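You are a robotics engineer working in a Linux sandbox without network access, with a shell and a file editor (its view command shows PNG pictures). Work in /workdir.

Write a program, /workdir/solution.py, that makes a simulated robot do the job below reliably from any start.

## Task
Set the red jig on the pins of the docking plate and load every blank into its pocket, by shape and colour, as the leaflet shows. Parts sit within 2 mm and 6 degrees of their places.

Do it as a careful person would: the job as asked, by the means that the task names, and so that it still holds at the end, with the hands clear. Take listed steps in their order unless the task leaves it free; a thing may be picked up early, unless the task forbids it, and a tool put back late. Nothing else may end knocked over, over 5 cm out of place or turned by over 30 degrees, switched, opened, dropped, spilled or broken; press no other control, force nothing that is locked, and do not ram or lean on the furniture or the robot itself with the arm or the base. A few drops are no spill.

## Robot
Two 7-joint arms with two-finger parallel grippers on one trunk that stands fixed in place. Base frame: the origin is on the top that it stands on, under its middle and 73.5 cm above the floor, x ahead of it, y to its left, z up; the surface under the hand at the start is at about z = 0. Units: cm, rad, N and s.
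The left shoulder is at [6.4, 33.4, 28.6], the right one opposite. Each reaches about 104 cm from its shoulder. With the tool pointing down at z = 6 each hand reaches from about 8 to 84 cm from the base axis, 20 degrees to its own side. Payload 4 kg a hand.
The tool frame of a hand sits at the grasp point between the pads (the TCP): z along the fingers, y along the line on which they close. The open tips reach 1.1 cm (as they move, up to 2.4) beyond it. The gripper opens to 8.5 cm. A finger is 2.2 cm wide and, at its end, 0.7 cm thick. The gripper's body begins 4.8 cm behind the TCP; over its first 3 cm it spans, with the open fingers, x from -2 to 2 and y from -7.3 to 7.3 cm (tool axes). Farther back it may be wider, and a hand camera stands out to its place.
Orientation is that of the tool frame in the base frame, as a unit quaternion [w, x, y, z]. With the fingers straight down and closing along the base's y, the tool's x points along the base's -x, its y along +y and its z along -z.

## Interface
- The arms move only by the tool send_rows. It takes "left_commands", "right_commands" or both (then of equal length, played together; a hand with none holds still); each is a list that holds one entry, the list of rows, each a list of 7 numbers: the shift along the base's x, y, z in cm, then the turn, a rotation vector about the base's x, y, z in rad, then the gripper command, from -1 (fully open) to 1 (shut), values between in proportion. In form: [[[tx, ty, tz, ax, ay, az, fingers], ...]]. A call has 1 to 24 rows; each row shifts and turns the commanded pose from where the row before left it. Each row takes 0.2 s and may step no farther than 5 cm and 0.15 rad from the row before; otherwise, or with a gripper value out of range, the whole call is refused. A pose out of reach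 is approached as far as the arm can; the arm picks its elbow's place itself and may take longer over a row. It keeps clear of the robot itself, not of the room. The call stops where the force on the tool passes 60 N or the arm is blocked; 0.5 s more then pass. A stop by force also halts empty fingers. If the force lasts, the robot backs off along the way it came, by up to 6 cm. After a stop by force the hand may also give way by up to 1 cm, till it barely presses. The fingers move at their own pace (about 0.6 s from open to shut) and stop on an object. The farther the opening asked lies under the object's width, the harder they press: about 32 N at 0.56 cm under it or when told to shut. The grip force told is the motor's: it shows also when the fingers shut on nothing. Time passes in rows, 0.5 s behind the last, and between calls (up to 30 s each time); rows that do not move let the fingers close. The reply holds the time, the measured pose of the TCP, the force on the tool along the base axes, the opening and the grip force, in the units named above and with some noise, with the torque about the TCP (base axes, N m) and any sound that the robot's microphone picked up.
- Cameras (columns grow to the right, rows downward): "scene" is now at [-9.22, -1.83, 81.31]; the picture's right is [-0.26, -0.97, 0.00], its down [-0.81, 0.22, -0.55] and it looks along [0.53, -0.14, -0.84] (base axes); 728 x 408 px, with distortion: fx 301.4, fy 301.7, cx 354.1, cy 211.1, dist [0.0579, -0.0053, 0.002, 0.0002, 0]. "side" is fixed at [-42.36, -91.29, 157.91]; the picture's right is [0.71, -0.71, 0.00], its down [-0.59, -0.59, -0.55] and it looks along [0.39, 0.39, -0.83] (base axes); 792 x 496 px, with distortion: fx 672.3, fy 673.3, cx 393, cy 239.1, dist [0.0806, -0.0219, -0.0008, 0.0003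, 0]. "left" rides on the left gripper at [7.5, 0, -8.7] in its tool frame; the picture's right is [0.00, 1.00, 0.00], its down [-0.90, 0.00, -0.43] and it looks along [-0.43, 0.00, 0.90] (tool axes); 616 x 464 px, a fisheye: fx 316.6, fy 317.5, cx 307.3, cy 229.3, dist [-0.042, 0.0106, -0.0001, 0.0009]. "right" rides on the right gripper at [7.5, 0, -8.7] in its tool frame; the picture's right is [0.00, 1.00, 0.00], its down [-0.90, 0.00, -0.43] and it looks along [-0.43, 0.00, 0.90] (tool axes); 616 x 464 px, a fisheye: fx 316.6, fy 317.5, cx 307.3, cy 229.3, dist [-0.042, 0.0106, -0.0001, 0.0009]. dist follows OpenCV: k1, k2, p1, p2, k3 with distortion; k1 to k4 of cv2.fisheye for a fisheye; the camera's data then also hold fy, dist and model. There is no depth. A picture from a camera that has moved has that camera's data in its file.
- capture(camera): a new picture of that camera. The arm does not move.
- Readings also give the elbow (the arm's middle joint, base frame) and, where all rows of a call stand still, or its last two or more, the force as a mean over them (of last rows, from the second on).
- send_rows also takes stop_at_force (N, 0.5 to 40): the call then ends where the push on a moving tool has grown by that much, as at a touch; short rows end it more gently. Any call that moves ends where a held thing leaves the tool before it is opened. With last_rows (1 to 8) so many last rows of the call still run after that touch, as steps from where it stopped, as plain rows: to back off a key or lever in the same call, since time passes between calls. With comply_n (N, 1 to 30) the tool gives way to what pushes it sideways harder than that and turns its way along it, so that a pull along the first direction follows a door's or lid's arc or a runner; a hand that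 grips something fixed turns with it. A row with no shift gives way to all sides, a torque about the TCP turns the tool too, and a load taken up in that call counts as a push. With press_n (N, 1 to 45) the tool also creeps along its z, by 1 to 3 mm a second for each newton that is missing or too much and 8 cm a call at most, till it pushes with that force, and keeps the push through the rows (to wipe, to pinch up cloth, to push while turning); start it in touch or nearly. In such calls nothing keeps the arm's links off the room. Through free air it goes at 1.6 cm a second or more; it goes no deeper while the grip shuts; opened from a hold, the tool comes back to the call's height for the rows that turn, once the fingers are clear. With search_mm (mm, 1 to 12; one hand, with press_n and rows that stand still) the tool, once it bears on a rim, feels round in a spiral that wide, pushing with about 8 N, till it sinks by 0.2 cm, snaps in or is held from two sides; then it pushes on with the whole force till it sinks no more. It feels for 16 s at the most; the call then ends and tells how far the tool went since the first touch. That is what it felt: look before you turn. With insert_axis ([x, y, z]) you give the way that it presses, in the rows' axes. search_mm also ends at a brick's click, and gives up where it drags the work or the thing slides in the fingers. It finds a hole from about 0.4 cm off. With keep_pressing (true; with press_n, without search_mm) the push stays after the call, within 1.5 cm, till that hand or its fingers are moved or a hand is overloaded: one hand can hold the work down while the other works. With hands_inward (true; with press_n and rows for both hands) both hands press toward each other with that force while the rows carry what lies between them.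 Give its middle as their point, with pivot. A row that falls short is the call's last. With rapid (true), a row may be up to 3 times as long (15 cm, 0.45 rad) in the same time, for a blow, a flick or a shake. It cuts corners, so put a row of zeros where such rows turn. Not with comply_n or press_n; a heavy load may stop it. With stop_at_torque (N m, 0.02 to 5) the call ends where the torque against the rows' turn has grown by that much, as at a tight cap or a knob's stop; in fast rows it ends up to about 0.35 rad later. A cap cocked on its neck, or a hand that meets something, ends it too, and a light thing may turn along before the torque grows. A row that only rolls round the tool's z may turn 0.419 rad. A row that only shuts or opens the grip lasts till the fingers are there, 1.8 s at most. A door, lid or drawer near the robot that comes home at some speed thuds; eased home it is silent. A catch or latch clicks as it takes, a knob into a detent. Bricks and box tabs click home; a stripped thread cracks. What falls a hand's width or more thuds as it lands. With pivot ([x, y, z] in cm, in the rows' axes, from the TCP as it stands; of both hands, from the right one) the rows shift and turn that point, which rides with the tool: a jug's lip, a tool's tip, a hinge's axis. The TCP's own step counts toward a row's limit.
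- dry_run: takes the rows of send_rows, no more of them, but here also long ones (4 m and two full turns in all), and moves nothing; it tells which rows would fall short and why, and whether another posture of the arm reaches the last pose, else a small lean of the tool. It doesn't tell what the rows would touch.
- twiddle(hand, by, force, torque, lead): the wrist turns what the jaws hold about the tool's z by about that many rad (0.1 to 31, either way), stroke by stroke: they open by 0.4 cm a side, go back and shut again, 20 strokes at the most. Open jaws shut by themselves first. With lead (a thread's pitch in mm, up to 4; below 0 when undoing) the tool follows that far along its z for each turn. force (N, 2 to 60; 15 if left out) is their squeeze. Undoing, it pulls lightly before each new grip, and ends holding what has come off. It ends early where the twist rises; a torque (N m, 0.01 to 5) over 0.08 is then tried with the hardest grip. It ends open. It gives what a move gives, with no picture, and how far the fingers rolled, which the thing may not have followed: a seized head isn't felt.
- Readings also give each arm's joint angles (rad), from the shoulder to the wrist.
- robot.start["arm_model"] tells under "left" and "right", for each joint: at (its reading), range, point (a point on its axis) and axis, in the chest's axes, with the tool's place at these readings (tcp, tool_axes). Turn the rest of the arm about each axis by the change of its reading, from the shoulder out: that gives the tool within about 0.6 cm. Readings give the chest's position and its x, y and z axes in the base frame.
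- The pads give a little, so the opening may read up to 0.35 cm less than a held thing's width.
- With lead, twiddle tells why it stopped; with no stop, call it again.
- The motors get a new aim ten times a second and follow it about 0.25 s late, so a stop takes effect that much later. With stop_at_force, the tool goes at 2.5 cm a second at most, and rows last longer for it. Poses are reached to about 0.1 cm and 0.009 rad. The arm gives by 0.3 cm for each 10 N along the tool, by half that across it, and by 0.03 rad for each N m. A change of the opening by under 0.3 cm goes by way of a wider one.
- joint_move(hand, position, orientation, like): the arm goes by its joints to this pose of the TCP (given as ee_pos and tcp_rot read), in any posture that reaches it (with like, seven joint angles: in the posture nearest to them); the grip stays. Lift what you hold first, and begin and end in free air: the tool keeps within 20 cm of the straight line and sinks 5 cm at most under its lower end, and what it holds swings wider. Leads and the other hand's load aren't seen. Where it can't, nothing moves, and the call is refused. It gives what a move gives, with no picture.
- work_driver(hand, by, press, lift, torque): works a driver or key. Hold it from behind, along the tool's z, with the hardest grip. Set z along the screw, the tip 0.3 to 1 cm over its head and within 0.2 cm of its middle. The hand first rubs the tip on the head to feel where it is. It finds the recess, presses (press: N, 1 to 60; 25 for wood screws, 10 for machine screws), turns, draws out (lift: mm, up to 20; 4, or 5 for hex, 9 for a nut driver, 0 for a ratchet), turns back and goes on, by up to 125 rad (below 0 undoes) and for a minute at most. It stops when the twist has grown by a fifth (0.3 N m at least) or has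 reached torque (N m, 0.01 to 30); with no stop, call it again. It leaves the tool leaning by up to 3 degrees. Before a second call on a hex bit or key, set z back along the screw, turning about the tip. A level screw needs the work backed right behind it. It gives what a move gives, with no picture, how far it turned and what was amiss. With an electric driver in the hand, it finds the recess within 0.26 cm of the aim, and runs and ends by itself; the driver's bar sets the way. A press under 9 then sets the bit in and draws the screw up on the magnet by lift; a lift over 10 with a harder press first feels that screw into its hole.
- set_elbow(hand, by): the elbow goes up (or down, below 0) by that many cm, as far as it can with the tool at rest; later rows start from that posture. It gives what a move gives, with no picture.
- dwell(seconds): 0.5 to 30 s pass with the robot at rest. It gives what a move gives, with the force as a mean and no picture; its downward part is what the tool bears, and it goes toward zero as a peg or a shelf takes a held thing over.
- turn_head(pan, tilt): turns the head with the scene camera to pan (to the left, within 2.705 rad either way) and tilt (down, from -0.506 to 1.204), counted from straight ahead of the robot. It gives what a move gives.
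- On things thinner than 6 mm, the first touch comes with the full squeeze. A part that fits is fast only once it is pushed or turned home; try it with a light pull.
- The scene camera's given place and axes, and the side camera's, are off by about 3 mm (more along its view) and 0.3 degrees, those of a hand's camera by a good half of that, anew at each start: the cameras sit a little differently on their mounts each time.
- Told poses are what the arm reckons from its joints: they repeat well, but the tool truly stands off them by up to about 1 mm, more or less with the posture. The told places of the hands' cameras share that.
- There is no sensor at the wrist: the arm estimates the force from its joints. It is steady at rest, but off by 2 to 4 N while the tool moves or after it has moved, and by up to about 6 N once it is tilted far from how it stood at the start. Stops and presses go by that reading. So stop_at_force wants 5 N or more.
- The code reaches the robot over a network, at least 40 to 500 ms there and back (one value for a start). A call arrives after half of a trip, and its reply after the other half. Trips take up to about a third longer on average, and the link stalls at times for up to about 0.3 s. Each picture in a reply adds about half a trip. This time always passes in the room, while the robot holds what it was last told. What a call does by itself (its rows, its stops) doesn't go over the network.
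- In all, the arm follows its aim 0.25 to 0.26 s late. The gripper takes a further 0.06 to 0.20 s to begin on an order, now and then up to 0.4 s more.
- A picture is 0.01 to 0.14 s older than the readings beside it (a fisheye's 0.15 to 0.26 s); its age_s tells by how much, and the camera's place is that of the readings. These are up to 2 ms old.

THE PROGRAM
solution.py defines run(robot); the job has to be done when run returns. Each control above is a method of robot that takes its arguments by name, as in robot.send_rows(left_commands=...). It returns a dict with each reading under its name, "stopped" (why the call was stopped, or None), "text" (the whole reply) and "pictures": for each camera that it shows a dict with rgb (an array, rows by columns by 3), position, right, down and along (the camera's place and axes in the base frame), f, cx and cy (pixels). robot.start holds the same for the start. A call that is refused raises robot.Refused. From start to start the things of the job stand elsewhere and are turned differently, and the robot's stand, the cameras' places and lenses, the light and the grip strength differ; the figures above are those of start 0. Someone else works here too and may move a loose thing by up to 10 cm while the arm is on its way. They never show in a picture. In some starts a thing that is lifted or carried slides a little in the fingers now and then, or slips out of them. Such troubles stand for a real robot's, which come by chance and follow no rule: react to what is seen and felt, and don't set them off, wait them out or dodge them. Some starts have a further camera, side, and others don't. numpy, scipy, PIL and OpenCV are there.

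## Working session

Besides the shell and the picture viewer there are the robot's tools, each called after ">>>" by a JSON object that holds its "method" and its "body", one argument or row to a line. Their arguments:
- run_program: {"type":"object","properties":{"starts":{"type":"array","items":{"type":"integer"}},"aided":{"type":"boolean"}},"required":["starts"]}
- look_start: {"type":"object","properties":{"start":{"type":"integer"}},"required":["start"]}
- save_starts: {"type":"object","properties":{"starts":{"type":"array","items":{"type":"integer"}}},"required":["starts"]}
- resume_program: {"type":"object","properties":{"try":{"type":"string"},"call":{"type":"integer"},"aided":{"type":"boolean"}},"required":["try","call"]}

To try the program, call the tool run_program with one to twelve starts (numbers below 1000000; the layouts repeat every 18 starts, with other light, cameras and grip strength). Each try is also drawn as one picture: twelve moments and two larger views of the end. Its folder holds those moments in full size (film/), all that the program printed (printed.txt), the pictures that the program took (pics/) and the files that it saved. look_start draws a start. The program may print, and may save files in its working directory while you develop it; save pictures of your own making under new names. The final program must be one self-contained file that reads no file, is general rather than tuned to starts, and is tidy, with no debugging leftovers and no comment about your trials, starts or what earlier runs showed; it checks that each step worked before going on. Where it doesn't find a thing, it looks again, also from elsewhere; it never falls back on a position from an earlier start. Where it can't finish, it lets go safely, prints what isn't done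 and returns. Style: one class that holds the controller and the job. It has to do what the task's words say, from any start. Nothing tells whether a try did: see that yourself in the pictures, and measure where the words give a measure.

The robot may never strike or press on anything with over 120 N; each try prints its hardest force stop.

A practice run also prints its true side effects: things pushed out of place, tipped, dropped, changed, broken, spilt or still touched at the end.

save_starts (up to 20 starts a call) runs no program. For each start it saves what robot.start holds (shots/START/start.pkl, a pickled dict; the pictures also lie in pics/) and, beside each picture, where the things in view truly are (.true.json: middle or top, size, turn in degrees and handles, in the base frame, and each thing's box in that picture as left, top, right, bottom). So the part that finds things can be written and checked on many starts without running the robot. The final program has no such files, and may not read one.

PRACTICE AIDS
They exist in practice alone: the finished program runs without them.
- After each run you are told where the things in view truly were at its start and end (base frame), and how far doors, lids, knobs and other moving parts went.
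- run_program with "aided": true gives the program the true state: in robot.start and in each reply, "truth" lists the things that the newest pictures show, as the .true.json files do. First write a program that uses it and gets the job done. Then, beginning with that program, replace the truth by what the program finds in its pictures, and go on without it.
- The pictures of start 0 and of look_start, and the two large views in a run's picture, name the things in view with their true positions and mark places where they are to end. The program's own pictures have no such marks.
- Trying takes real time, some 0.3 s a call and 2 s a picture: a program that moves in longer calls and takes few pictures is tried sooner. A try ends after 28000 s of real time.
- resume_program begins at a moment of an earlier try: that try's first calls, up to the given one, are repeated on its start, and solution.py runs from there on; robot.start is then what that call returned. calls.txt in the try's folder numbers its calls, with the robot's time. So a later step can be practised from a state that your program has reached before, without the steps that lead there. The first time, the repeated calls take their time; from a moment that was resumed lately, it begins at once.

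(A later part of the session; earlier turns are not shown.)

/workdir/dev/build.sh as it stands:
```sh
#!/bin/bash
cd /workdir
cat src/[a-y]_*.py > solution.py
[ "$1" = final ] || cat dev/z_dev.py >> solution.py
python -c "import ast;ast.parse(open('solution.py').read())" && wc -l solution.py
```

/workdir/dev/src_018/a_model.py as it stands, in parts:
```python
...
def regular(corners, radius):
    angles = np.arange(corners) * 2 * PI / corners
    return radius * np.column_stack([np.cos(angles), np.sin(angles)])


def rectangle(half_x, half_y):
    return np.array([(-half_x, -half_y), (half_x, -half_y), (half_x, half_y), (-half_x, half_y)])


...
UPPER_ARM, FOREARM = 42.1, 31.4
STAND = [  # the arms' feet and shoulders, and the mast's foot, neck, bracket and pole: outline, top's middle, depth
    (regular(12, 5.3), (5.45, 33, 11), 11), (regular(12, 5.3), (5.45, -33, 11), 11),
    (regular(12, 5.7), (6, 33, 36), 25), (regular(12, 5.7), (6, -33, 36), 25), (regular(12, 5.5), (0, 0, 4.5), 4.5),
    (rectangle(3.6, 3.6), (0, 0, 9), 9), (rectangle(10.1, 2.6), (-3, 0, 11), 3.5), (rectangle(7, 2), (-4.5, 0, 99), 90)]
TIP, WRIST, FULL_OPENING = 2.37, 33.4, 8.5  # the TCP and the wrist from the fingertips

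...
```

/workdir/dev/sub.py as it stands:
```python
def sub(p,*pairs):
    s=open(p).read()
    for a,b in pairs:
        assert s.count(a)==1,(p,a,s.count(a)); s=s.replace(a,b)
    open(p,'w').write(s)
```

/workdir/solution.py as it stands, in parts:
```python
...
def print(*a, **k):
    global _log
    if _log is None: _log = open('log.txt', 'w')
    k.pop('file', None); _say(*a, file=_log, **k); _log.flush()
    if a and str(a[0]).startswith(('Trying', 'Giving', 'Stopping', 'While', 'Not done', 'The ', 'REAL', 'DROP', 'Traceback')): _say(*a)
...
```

```bash
cd /workdir && sed -n 371,740p src/e_job.py
```

```text
                self.jig.pose, self.mounts[self.hand] = fit.pose, fit.mount
                return
        raise RuntimeError(f"the {self.hand} camera's views of the jig don't agree")

    def measure_plate(self):
        """Measure the plate from two sides, and move the leaflet by what the scene camera was off."""
        for distance in (15, 20, 12):
            views = self.look_round(self.plate[:3], (distance, distance))
            fit = fit_edges(views, outline(PLATE, 0.3), spot_plate(views[0], self.plate, 4)[1],
                            [0.5, 0.5, 0, 0.05, 0, 0], (4, 3, 2, 2))
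            if fit.share > 0.5:
                self.leaflet = combined(fit.pose, combined(inverse(self.plate), self.leaflet))
                self.plate = fit.pose
                return
        raise RuntimeError("the plate's edges can't be made out")

    def note_blanks(self, view, expected=()):
        """Bring the list of loose blanks up to date with what a view shows on the table."""
        upper, lower = ([blank for blank in self.loose if perched(blank) == up] for up in (True, False))
        view = without(view, [body_of(blank.kind, blank.pose) for blank in upper], 4)
        found = [identify_blank(view, blank.pose[:3]) for blank in expected]
        for spot in blank_spots(view)[:30]:
            pixel = pixel_size(view, spot)
            if pixel < 0.25 and self.in_the_open(view, spot):
                better = [blank for blank in [*found, *lower] if blank.pixel < 1.3 * pixel
                          and blank.score > SURE and np.linalg.norm(blank.pose[:2] - spot[:2]) < 0.8]
                found += better[:1] or [identify_blank(view, spot)]
        kept = sorted((blank for blank in found if blank.score > LIKELY), key=lambda blank: -blank.score)
        for blank in lower:
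            plain = (pixel_size(view, blank.pose[:3]) < 0.09 and self.in_the_open(view, blank.pose[:3])
                     and in_sight(view, placed(regular(8, 2.2), blank.pose)).all())
            if not plain and all(blank is not other for other in expected):
                kept.append(blank)
        self.loose = []
        for blank in kept:
            if all(np.linalg.norm(blank.pose[:2] - other.pose[:2]) > 2.2 for other in self.loose):
                self.loose.append(blank)
        self.loose += upper

    def surplus(self):
        """A blank, seen only from afar, of a kind of which more are listed than the leaflet shows; or None."""
        listed = [blank.kind for blank in [*self.loose, *self.seated.values()]]
        return min((blank for blank in self.loose if blank.pixel > 0.08 and blank.score > 0
                    and listed.count(blank.kind) > sum(pocket[0] == blank.kind for pocket in POCKETS)),
                   key=lambda blank: blank.score, default=None)

    def survey(self):
        """Look closely at a blank that may be mistaken, or else over the next part of the bench."""
        spots = placed(list(product(np.arange(-44, 50, 22), np.arange(-26, 25, 22))), self.plate) * [1, 1, 0]
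        spots = [spot for spot in spots
                 if sheet_gap(self.leaflet, spot) > 2 and polygon_gap(PLATE, seen_from(self.plate, spot)) > 0]
        spots.sort(key=lambda spot: np.linalg.norm(seen_from(self.plate, spot)[:2] - (30, -2)))
        rounds, index = divmod(self.surveys, len(spots))
        spot, distance, doubtful = spots[index], 19 - 5 * (rounds % 2), self.surplus()
        if doubtful:
            spot, distance, doubtful.score = doubtful.pose[:3], 7, 0.0
        else:
            self.surveys += 1
        for hand in sorted(SHOULDERS, key=lambda hand: abs(SHOULDERS[hand][1] - spot[1] + 25)):
            x, y = SHOULDERS[hand][:2] - spot[:2]
            goals = self.views_of(hand, spot, distance, np.arctan2(y, x) + 2.1 * rounds)
            if goals:
                self.use(hand)
                if self.travel(goals):
                    self.note_blanks(self.capture(), [doubtful] if doubtful else [])
                    return

    def strike_off(self, blank):
        """Give up the pose of a fallen blank; if it was seen for sure, it has to be traced anew."""
        self.loose = [other for other in self.loose if other is not blank]
        self.astray = blank if blank.score >= SURE else None

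    def observe(self, thing):
        """Look at a thing from just before the grip; gives it as it lies now, or None if it isn't there."""
        view = self.capture()
        if thing.kind == "jig":
            pose = self.sight_jig(view, thing.pose)
            if pose is None:
                return self.refind_jig()
            thing.pose = pose
            return thing
        if perched(thing):
            fit = fit_edges([view], blank_edges(SHAPES[thing.kind]), thing.pose,
                            [0.15, 0.15, 0.15, 0.05, 0, 0], (7, 4, 2))
            if fit.share < 0.35:
                self.strike_off(thing)
                raise RuntimeError(f"the {thing.kind} blank isn't where it fell")
            thing.pose = fit.pose
            return thing
        self.note_blanks(view, [thing])
        return next((blank for blank in self.loose if blank.kind == thing.kind
                     and np.linalg.norm(blank.pose[:2] - thing.pose[:2]) < 2), None)

    def load_pose(self):
        return combined(self.pose(), inverse(self.load.hold))

    def target_of(self, index):
        """Where the jig (no index) or a pocket's blank has to be."""
        return raised(self.plate, JIG_HEIGHT) if index is None else pocket_pose(index, self.jig.pose)

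    def sits_in_pocket(self, index, views):
        """Whether the views show a blank lying flat and square in its pocket; several also tell its height."""
        kind, several = POCKETS[index][0], len(views) > 1
        target = pocket_pose(index, self.docked_jig(views, [body_of(kind, self.target_of(index))]))
        shape, views = SHAPES[kind], [without(view, [body_of("jig", self.jig.pose)]) for view in views]
        freedom = [0.1, 0.1, 0.2 * several, 0.03 * (shape is not ROUND), 0.1 * several, 0.1 * several]
        fit = fit_edges(views, outline(shape.outline, 0.2), target, freedom, (4, 3, 2), silhouette=several)
        x, y, z = (fit.pose - target)[:3]
        if np.median(doubts_in(views, kind, target)) > 0.7:
            return False
        return fit.share > 0.5 and np.hypot(x, y) < 0.23 and -0.33 < z < 0.18 and apart(fit.pose, target)[1] < 0.14

    def find_astray(self):
        """Find a thing that has left the hand, wherever and however it lies."""
        kind, near = self.astray.kind, self.astray.pose
        if kind == "jig":
            self.jig.pose = pose_of(*near[:2], JIG_HEIGHT + 1.5, near[3])
            self.rise(8)
            pose = self.sight_jig(self.look_at(self.jig.pose[:3], 14), self.jig.pose)
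            if pose is None:
                self.refind_jig()
            else:
                self.jig.pose = pose
        else:
            self.rise(max(9 - self.pose()[2], 0))
            self.set_fingers(FULL_OPENING)
            views = self.look_round(np.array([*near[:2], 2.0]), (10, 10, 10))
            for index, pocket in enumerate(POCKETS):
                empty = pocket[0] == kind and index not in self.seated
                if empty and apart(self.target_of(index), near)[0] < 13 and self.sits_in_pocket(index, views):
                    self.seated[index] = SimpleNamespace(kind=kind, pose=self.target_of(index))
                    self.astray = None
                    return
            screens = [self.leaflet_corners(), body_of("jig", self.jig.pose)]
            blank = trace_blank([without(view, screens) for view in views], kind, near, self.solids())
            self.loose += [blank] if blank else []
            for view in views:
                self.note_blanks(view)
        self.astray = None

    # ---- handling

    def take(self, kind, target):
        """Find a thing of this kind, look at it closely, grip it and lift it."""
        if self.readings[self.hand + "_joint angles"][5] < -0.3:  # the wrist has flipped over
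            self.park()
        self.setbacks = dict.fromkeys(SHOULDERS, 0.0)
        seen = next((blank for blank in self.loose if blank.kind == kind and perched(blank)), None)
        looks = surveys = 0
        while looks < LOOKS and surveys < SURVEYS:
            things = [self.jig] if kind == "jig" else [blank for blank in self.loose if blank.kind == kind]
            plan = seen and self.choose([seen], target) or self.choose(things, target)
            if plan is None and kind == "jig":
                break
            if plan is None:
                seen, surveys = self.survey(), surveys + 1
            elif plan.thing is seen and self.close_to(plan.look):
                return self.grip(plan)
            else:
                self.openings[self.hand] = plan.width + play_for(kind)
                self.follow(plan.approach)
                seen, looks = self.observe(plan.thing), looks + 1
        raise LookupError(f"no {kind} piece that a hand can take was found")

    def grip(self, plan):
        """Grip a thing and carry it along the plan's path."""
        self.openings[self.hand] = plan.width + play_for(plan.kind)
        over = combined(plan.pick, pose_of(0, 0, 2.8 if plan.kind == "jig" else 1.8))
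        gripped = self.move(over, plan.pick, stride=0.5, stop_at_force=10)
        if gripped:
            self.set_fingers(0.0)
            gripped = self.width() > 2.3 if plan.place is None else abs(self.width() - plan.width) < 0.25
        if not gripped:
            self.set_fingers(plan.width + play_for(plan.kind))
            self.move(plan.look, stride=1.5)
            if plan.kind != "jig" and perched(plan.thing):
                self.strike_off(plan.thing)
            raise RuntimeError(f"the grip on the {plan.kind} piece missed")
        self.loose = [blank for blank in self.loose if blank is not plan.thing]
        miss = combined(inverse(plan.pick), self.pose()) * [1, 0, 1, 0, 0, 1]  # the fingers square up the rest
        self.load = changed(plan, hold=combined(plan.hold, miss), width=round(self.width(), 1))
        self.follow(plan.carry)

    def carry(self, place):
        """Bring the load over a place; tells whether there was a way."""
        for path in islice(self.laden_routes(self.pose(), raised(place, LIFT), self.load), 3):
            if self.in_reach([*path, place]):
                self.follow(path)
                return True
        return False

    def lower(self, place, over):
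        """Lower the load straight down from a height till it bears on something; tells how high it stopped."""
        self.move(raised(place, over), raised(place, -0.4), stride=0.3, stop_at_force=8)
        return self.pose()[2] - place[2]

    def release(self):
        load, self.load = self.load, None
        self.set_fingers(load.width + RELEASE_PLAY)
        back = pose_of(0, 0, STANDOFF + 2 * (load.kind == "jig"))
        self.move(raised(self.pose(), 1.5), combined(self.pose(), back), stride=1.5, rest=2)

    def resting_places(self, target):
        """Poses for the load on the free table; first those from which a new grip brings it to its target easily."""
        load, here = self.load, self.load_pose()
        if load.kind == "jig":
            yield resting(load.thing.pose, (JIG_HEIGHT,), 0.3)
            return
        spots = placed(list(product(np.arange(-40, 50, 3), np.arange(-24, 13, 3))), self.plate) * [1, 1, 0]
        patches = spots[:, None] + level_grid(np.array([0, 0, 0.4]), 3, 1.5).reshape(-1, 3)
        spots = spots[self.gaps(patches, self.solids()).min(axis=1) > 0.95]
        poses = np.array([pose_of(x, y, BLANK_HEIGHT, here[3] + turn)
                          for x, y, _ in spots for turn in np.arange(-PI, PI, PI / 4)])
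        places = combined(poses, lowering_hold(load.hold))
        costs = 0.1 * np.linalg.norm(poses[:, :2] - here[:2], axis=1) + 0.5 * np.abs(poses[:, 3] - here[3])
        costs += 0.05 * np.linalg.norm(poses[:, :2] - target[:2], axis=1)
        costs += strain(self.hand, places, raised(places, LIFT))
        best = np.argsort(costs)[:300]
        best = best[np.isfinite(costs[best] + self.crowding(places[best], hand_points(load.width, GRIP_PLAY)))]
        put_off = []
        for pose in poses[best[::3]]:
            plans = self.plans(SimpleNamespace(kind=load.kind, pose=pose), target)
            cost = min((plan.cost for plan in plans if plan.place is not None), default=np.inf)
            if cost < 4.5:
                yield pose
            else:
                put_off.append((cost, pose))
        yield from (pose for _, pose in sorted(put_off, key=lambda pair: pair[0]))

    def set_down(self, target):
        """Put the load on a free spot of the table, to be gripped anew."""
        kind, hold = self.load.kind, self.load.hold
        for pose in islice(self.resting_places(target), 20):
            place = combined(pose, lowering_hold(hold))
            if self.carry(place):
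                if self.lower(raised(place, -0.5), 1.5) < 1.5 or kind == "jig":
                    thing = SimpleNamespace(kind=kind, pose=self.load_pose(), pixel=0.0, score=SURE)
                    if abs(hold[5]) > 2:  # now on its side, where a look hardly tells its top from its foot
                        self.loose.append(thing)
                    else:
                        self.astray = thing
                    return self.release()
                self.rise(LIFT)
        raise RuntimeError(f"there is no free spot for the {kind} piece")

    def aim(self, index):
        """Look at the load and at where it has to go; gives the hand's pose that seats it."""
        view, load, pose = self.capture(), self.load, self.load_pose()
        if load.kind == "jig":
            fit = self.fit_jig([view], pose, [0.5, 0.5, 0.3, 0.03, 0.02, 0.08], (16, 10, 6, 3, 2, 2))
            if fit.share < 0.5:
                raise RuntimeError("the jig in the hand can't be made out")
            load.hold = combined(inverse(fit.pose), self.pose())
            return combined(self.target_of(None), load.hold)
        jig = self.docked_jig([view], [body_of(load.kind, pose)])
        fit = fit_held_blank(view, load.kind, pose, self.pose())
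        if fit.share < 0.4:
            raise RuntimeError(f"the {load.kind} blank has slid in the fingers")
        return combined(pocket_pose(index, jig), combined(inverse(fit.pose), self.pose()))

    def put(self, index):
        """Push the load home from over its place, feeling for the hole if it stops on the rim."""
        depth = PIN_HEIGHT if index is None else POCKET_DEPTH
        for _ in range(2):
            place = self.aim(index)
            height = self.lower(place, depth + 0.35)
            if 0.25 < height < depth + 0.4:
                self.send(self.rest(2), press_n=10, search_mm=4, insert_axis=[0, 0, -1])
                height = self.pose()[2] - place[2]
            if height < 0.33:
                return self.release()
            self.move(raised(self.pose(), 1.0), raised(place, LIFT), stride=1.0, rest=2)
        raise RuntimeError(f"the {self.load.kind} piece doesn't go home")

    # ---- the job

    def check_placed(self, index):
        """Check by a picture that what was just let go sits in its place."""
        target = self.target_of(index)
        if index is None:
            self.jig.pose = target
            pose = self.sight_jig(self.capture(), target)
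            distance, angle = (np.inf, 0) if pose is None else apart(pose, target)
            self.docked = distance < 0.35 and angle < 0.025
            self.astray = None if self.docked else self.jig
        elif self.sits_in_pocket(index, [self.capture()]):
            self.seated[index] = SimpleNamespace(kind=POCKETS[index][0], pose=target)
        else:
            self.astray = SimpleNamespace(kind=POCKETS[index][0], pose=target)
        if self.astray:
            raise RuntimeError(f"the {self.astray.kind} piece doesn't seem to sit right")

    def done(self, index):
        return self.docked if index is None else index in self.seated

    def bring(self, index):
        """Bring the jig (no index) or a pocket's blank to its place, recovering from what goes wrong."""
        kind, plate_searched = "jig" if index is None else POCKETS[index][0], False
        for _ in range(ATTEMPTS):
            try:
                if self.load:
                    self.set_down(self.target_of(index))
                if self.astray:
                    self.find_astray()
                if self.done(index):
                    return
                self.take(kind, self.target_of(index))
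                if self.load.place is not None:
                    self.put(index)
                    self.check_placed(index)
            except (RuntimeError, self.robot.Refused) as trouble:
                print(f"Trying again: {trouble}.")
            except LookupError as trouble:
                if plate_searched:
                    print(f"Giving this up for now: {trouble}.")
                    return
                self.astray, plate_searched = SimpleNamespace(kind=kind, pose=self.plate), True

    def inspect(self):
        """Look at the loaded jig from three sides; what doesn't sit right counts as astray again."""
        self.openings[self.hand] = FULL_OPENING
        views = self.look_round(self.jig.pose[:3], (13, 13, 13))
        for index in list(self.seated):
            if not self.sits_in_pocket(index, views):
                print(f"The {POCKETS[index][0]} blank of pocket {index + 1} doesn't seem to sit right.")
                self.astray = self.seated.pop(index)
                self.find_astray()

    def finish(self):
        """Let go safely, take the hand clear and tell what isn't done."""
        try:
            if self.load:
                self.lower(raised(self.pose(), -8), 8)
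                self.release()
            if self.plate is not None:
                self.park()
        except (RuntimeError, self.robot.Refused) as trouble:
            print(f"While taking the hand clear: {trouble}.")
        undone = [] if self.docked else ["the jig isn't on its pins"]
        undone += [f"pocket {index + 1} lacks its {pocket[0]} blank"
                   for index, pocket in enumerate(POCKETS) if not self.done(index)]
        print("Not done: " + "; ".join(undone) + "." if undone else "The jig is docked and loaded.")

    def run(self):
        try:
            self.find_jig(self.find_fixtures())
            self.use("left")
            self.measure_plate()
            self.bring(None)
            for _ in range(3 if self.docked else 0):
                for index in range(len(POCKETS)):
                    self.bring(index)
                if not self.load:
                    self.inspect()
                if len(self.seated) == len(POCKETS):
                    break
        except (RuntimeError, self.robot.Refused) as trouble:
            print(f"Stopping: {trouble}.")
        finally:
            self.finish()


def run(robot):
    JigLoader(robot).run()
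```

```bash
cd /workdir && dev/build.sh final && awk 'length>120{print FILENAME": "FNR": "length}' solution.py; python -m pyflakes solution.py 2>&1 | head; python - <<'E'
import ast,re
src=open('solution.py').read()
t=ast.parse(src)
names=[]
for n in t.body:
    if isinstance(n,(ast.FunctionDef,ast.ClassDef)):
        names.append(n.name)
        if isinstance(n,ast.ClassDef):
            names+= [m.name for m in n.body if isinstance(m,ast.FunctionDef)]
    elif isinstance(n,ast.Assign):
        for tg in n.targets:
            names+=[x.id for x in ast.walk(tg) if isinstance(x,ast.Name)]
    elif isinstance(n,(ast.Import,ast.ImportFrom)):
        names+=[(a.asname or a.name) for a in n.names]
for nm in names:
    c=len(re.findall(r'\b'+nm+r'\b',src))
    if c<2: print('unused',nm)
# unused locals / args
for f in ast.walk(t):
    if isinstance(f,ast.FunctionDef):
        st={x.id for x in ast.walk(f) if isinstance(x,ast.Name) and isinstance(x.ctx,ast.Store)}|{a.arg for a in f.args.args}
        ld={x.id for x in ast.walk(f) if isinstance(x,ast.Name) and isinstance(x.ctx,ast.Load)}
        u=st-ld-{'_','self'}
        if u: print(f.name,u)
print([l for l in src.splitlines() if re.search(r'open\(|truth|pickle|imwrite|start \d|trial|debug',l)])
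E
grep -n "^Trying\|Trying again" runs/018*/printed.txt 2>/dev/null | head -20; ls runs | tail -5
```

```text
1504 solution.py
python3.13: No module named pyflakes
unused __init__
['    def in_the_open(self, view, spot):', '            if pixel < 0.25 and self.in_the_open(view, spot):', '            plain = (pixel_size(view, blank.pose[:3]) < 0.09 and self.in_the_open(view, blank.pose[:3])']
runs/018_start3006/printed.txt:1:Trying again: the white piece slipped out of the fingers.
runs/018_start3006/printed.txt:2:Trying again: the black piece slipped out of the fingers.
runs/018_start3011/printed.txt:1:Trying again: the black piece slipped out of the fingers.
runs/018_start3012/printed.txt:1:Trying again: the black piece slipped out of the fingers.
runs/018_start3012/printed.txt:2:Trying again: the black piece slipped out of the fingers.
runs/018_start3014/printed.txt:1:Trying again: the grip on the white piece missed.
runs/018_start3017/printed.txt:1:Trying again: the gold piece slipped out of the fingers.
runs/018_start3020/printed.txt:1:Trying again: the grip on the white piece missed.
runs/018_start3023/printed.txt:1:Trying again: the blue piece slipped out of the fingers.
018_start3017
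018_start3019
018_start3020
018_start3022
018_start3023
```

```bash
cd /workdir && python - <<'E'
import sys; sys.path.insert(0,'dev')
from sub import sub
sub('src/a_model.py',
('''STAND = [  # the arms' feet and shoulders, and the mast's foot, neck, bracket and pole: outline, top's middle, depth
    (regular(12, 5.3), (5.45, 33, 11), 11), (regular(12, 5.3), (5.45, -33, 11), 11),
    (regular(12, 5.7), (6, 33, 36), 25), (regular(12, 5.7), (6, -33, 36), 25), (regular(12, 5.5), (0, 0, 4.5), 4.5),
    (rectangle(3.6, 3.6), (0, 0, 9), 9), (rectangle(10.1, 2.6), (-3, 0, 11), 3.5), (rectangle(7, 2), (-4.5, 0, 99), 90)]
''','''STAND = [  # the robot's fixed parts as (outline, middle of the top, depth)
    (regular(12, 5.3), (5.45, 33, 11), 11), (regular(12, 5.3), (5.45, -33, 11), 11),  # the arms' feet
    (regular(12, 5.7), (6, 33, 36), 25), (regular(12, 5.7), (6, -33, 36), 25),  # the shoulders
    (regular(12, 5.5), (0, 0, 4.5), 4.5), (rectangle(3.6, 3.6), (0, 0, 9), 9),  # the mast's foot and neck
    (rectangle(10.1, 2.6), (-3, 0, 11), 3.5), (rectangle(7, 2), (-4.5, 0, 99), 90),  # its bracket and pole
]
'''))
E
dev/build.sh final && awk 'length>120{print FILENAME": "FNR": "length}' solution.py; tail -5 solution.py; cp solution.py dev/final_019.py; cp -r src dev/src_019; md5sum solution.py; python -c "print([s%18 for s in (4000,4001,4002,4003,4004,4005,4008,4011,4014,4015,4016,4017)])"
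```

```text
1506 solution.py
            self.finish()


def run(robot):
    JigLoader(robot).run()
c102b54eb98cc4f06aa797b5fca93bf9  solution.py
[4, 5, 6, 7, 8, 9, 12, 15, 0, 1, 2, 3]
```

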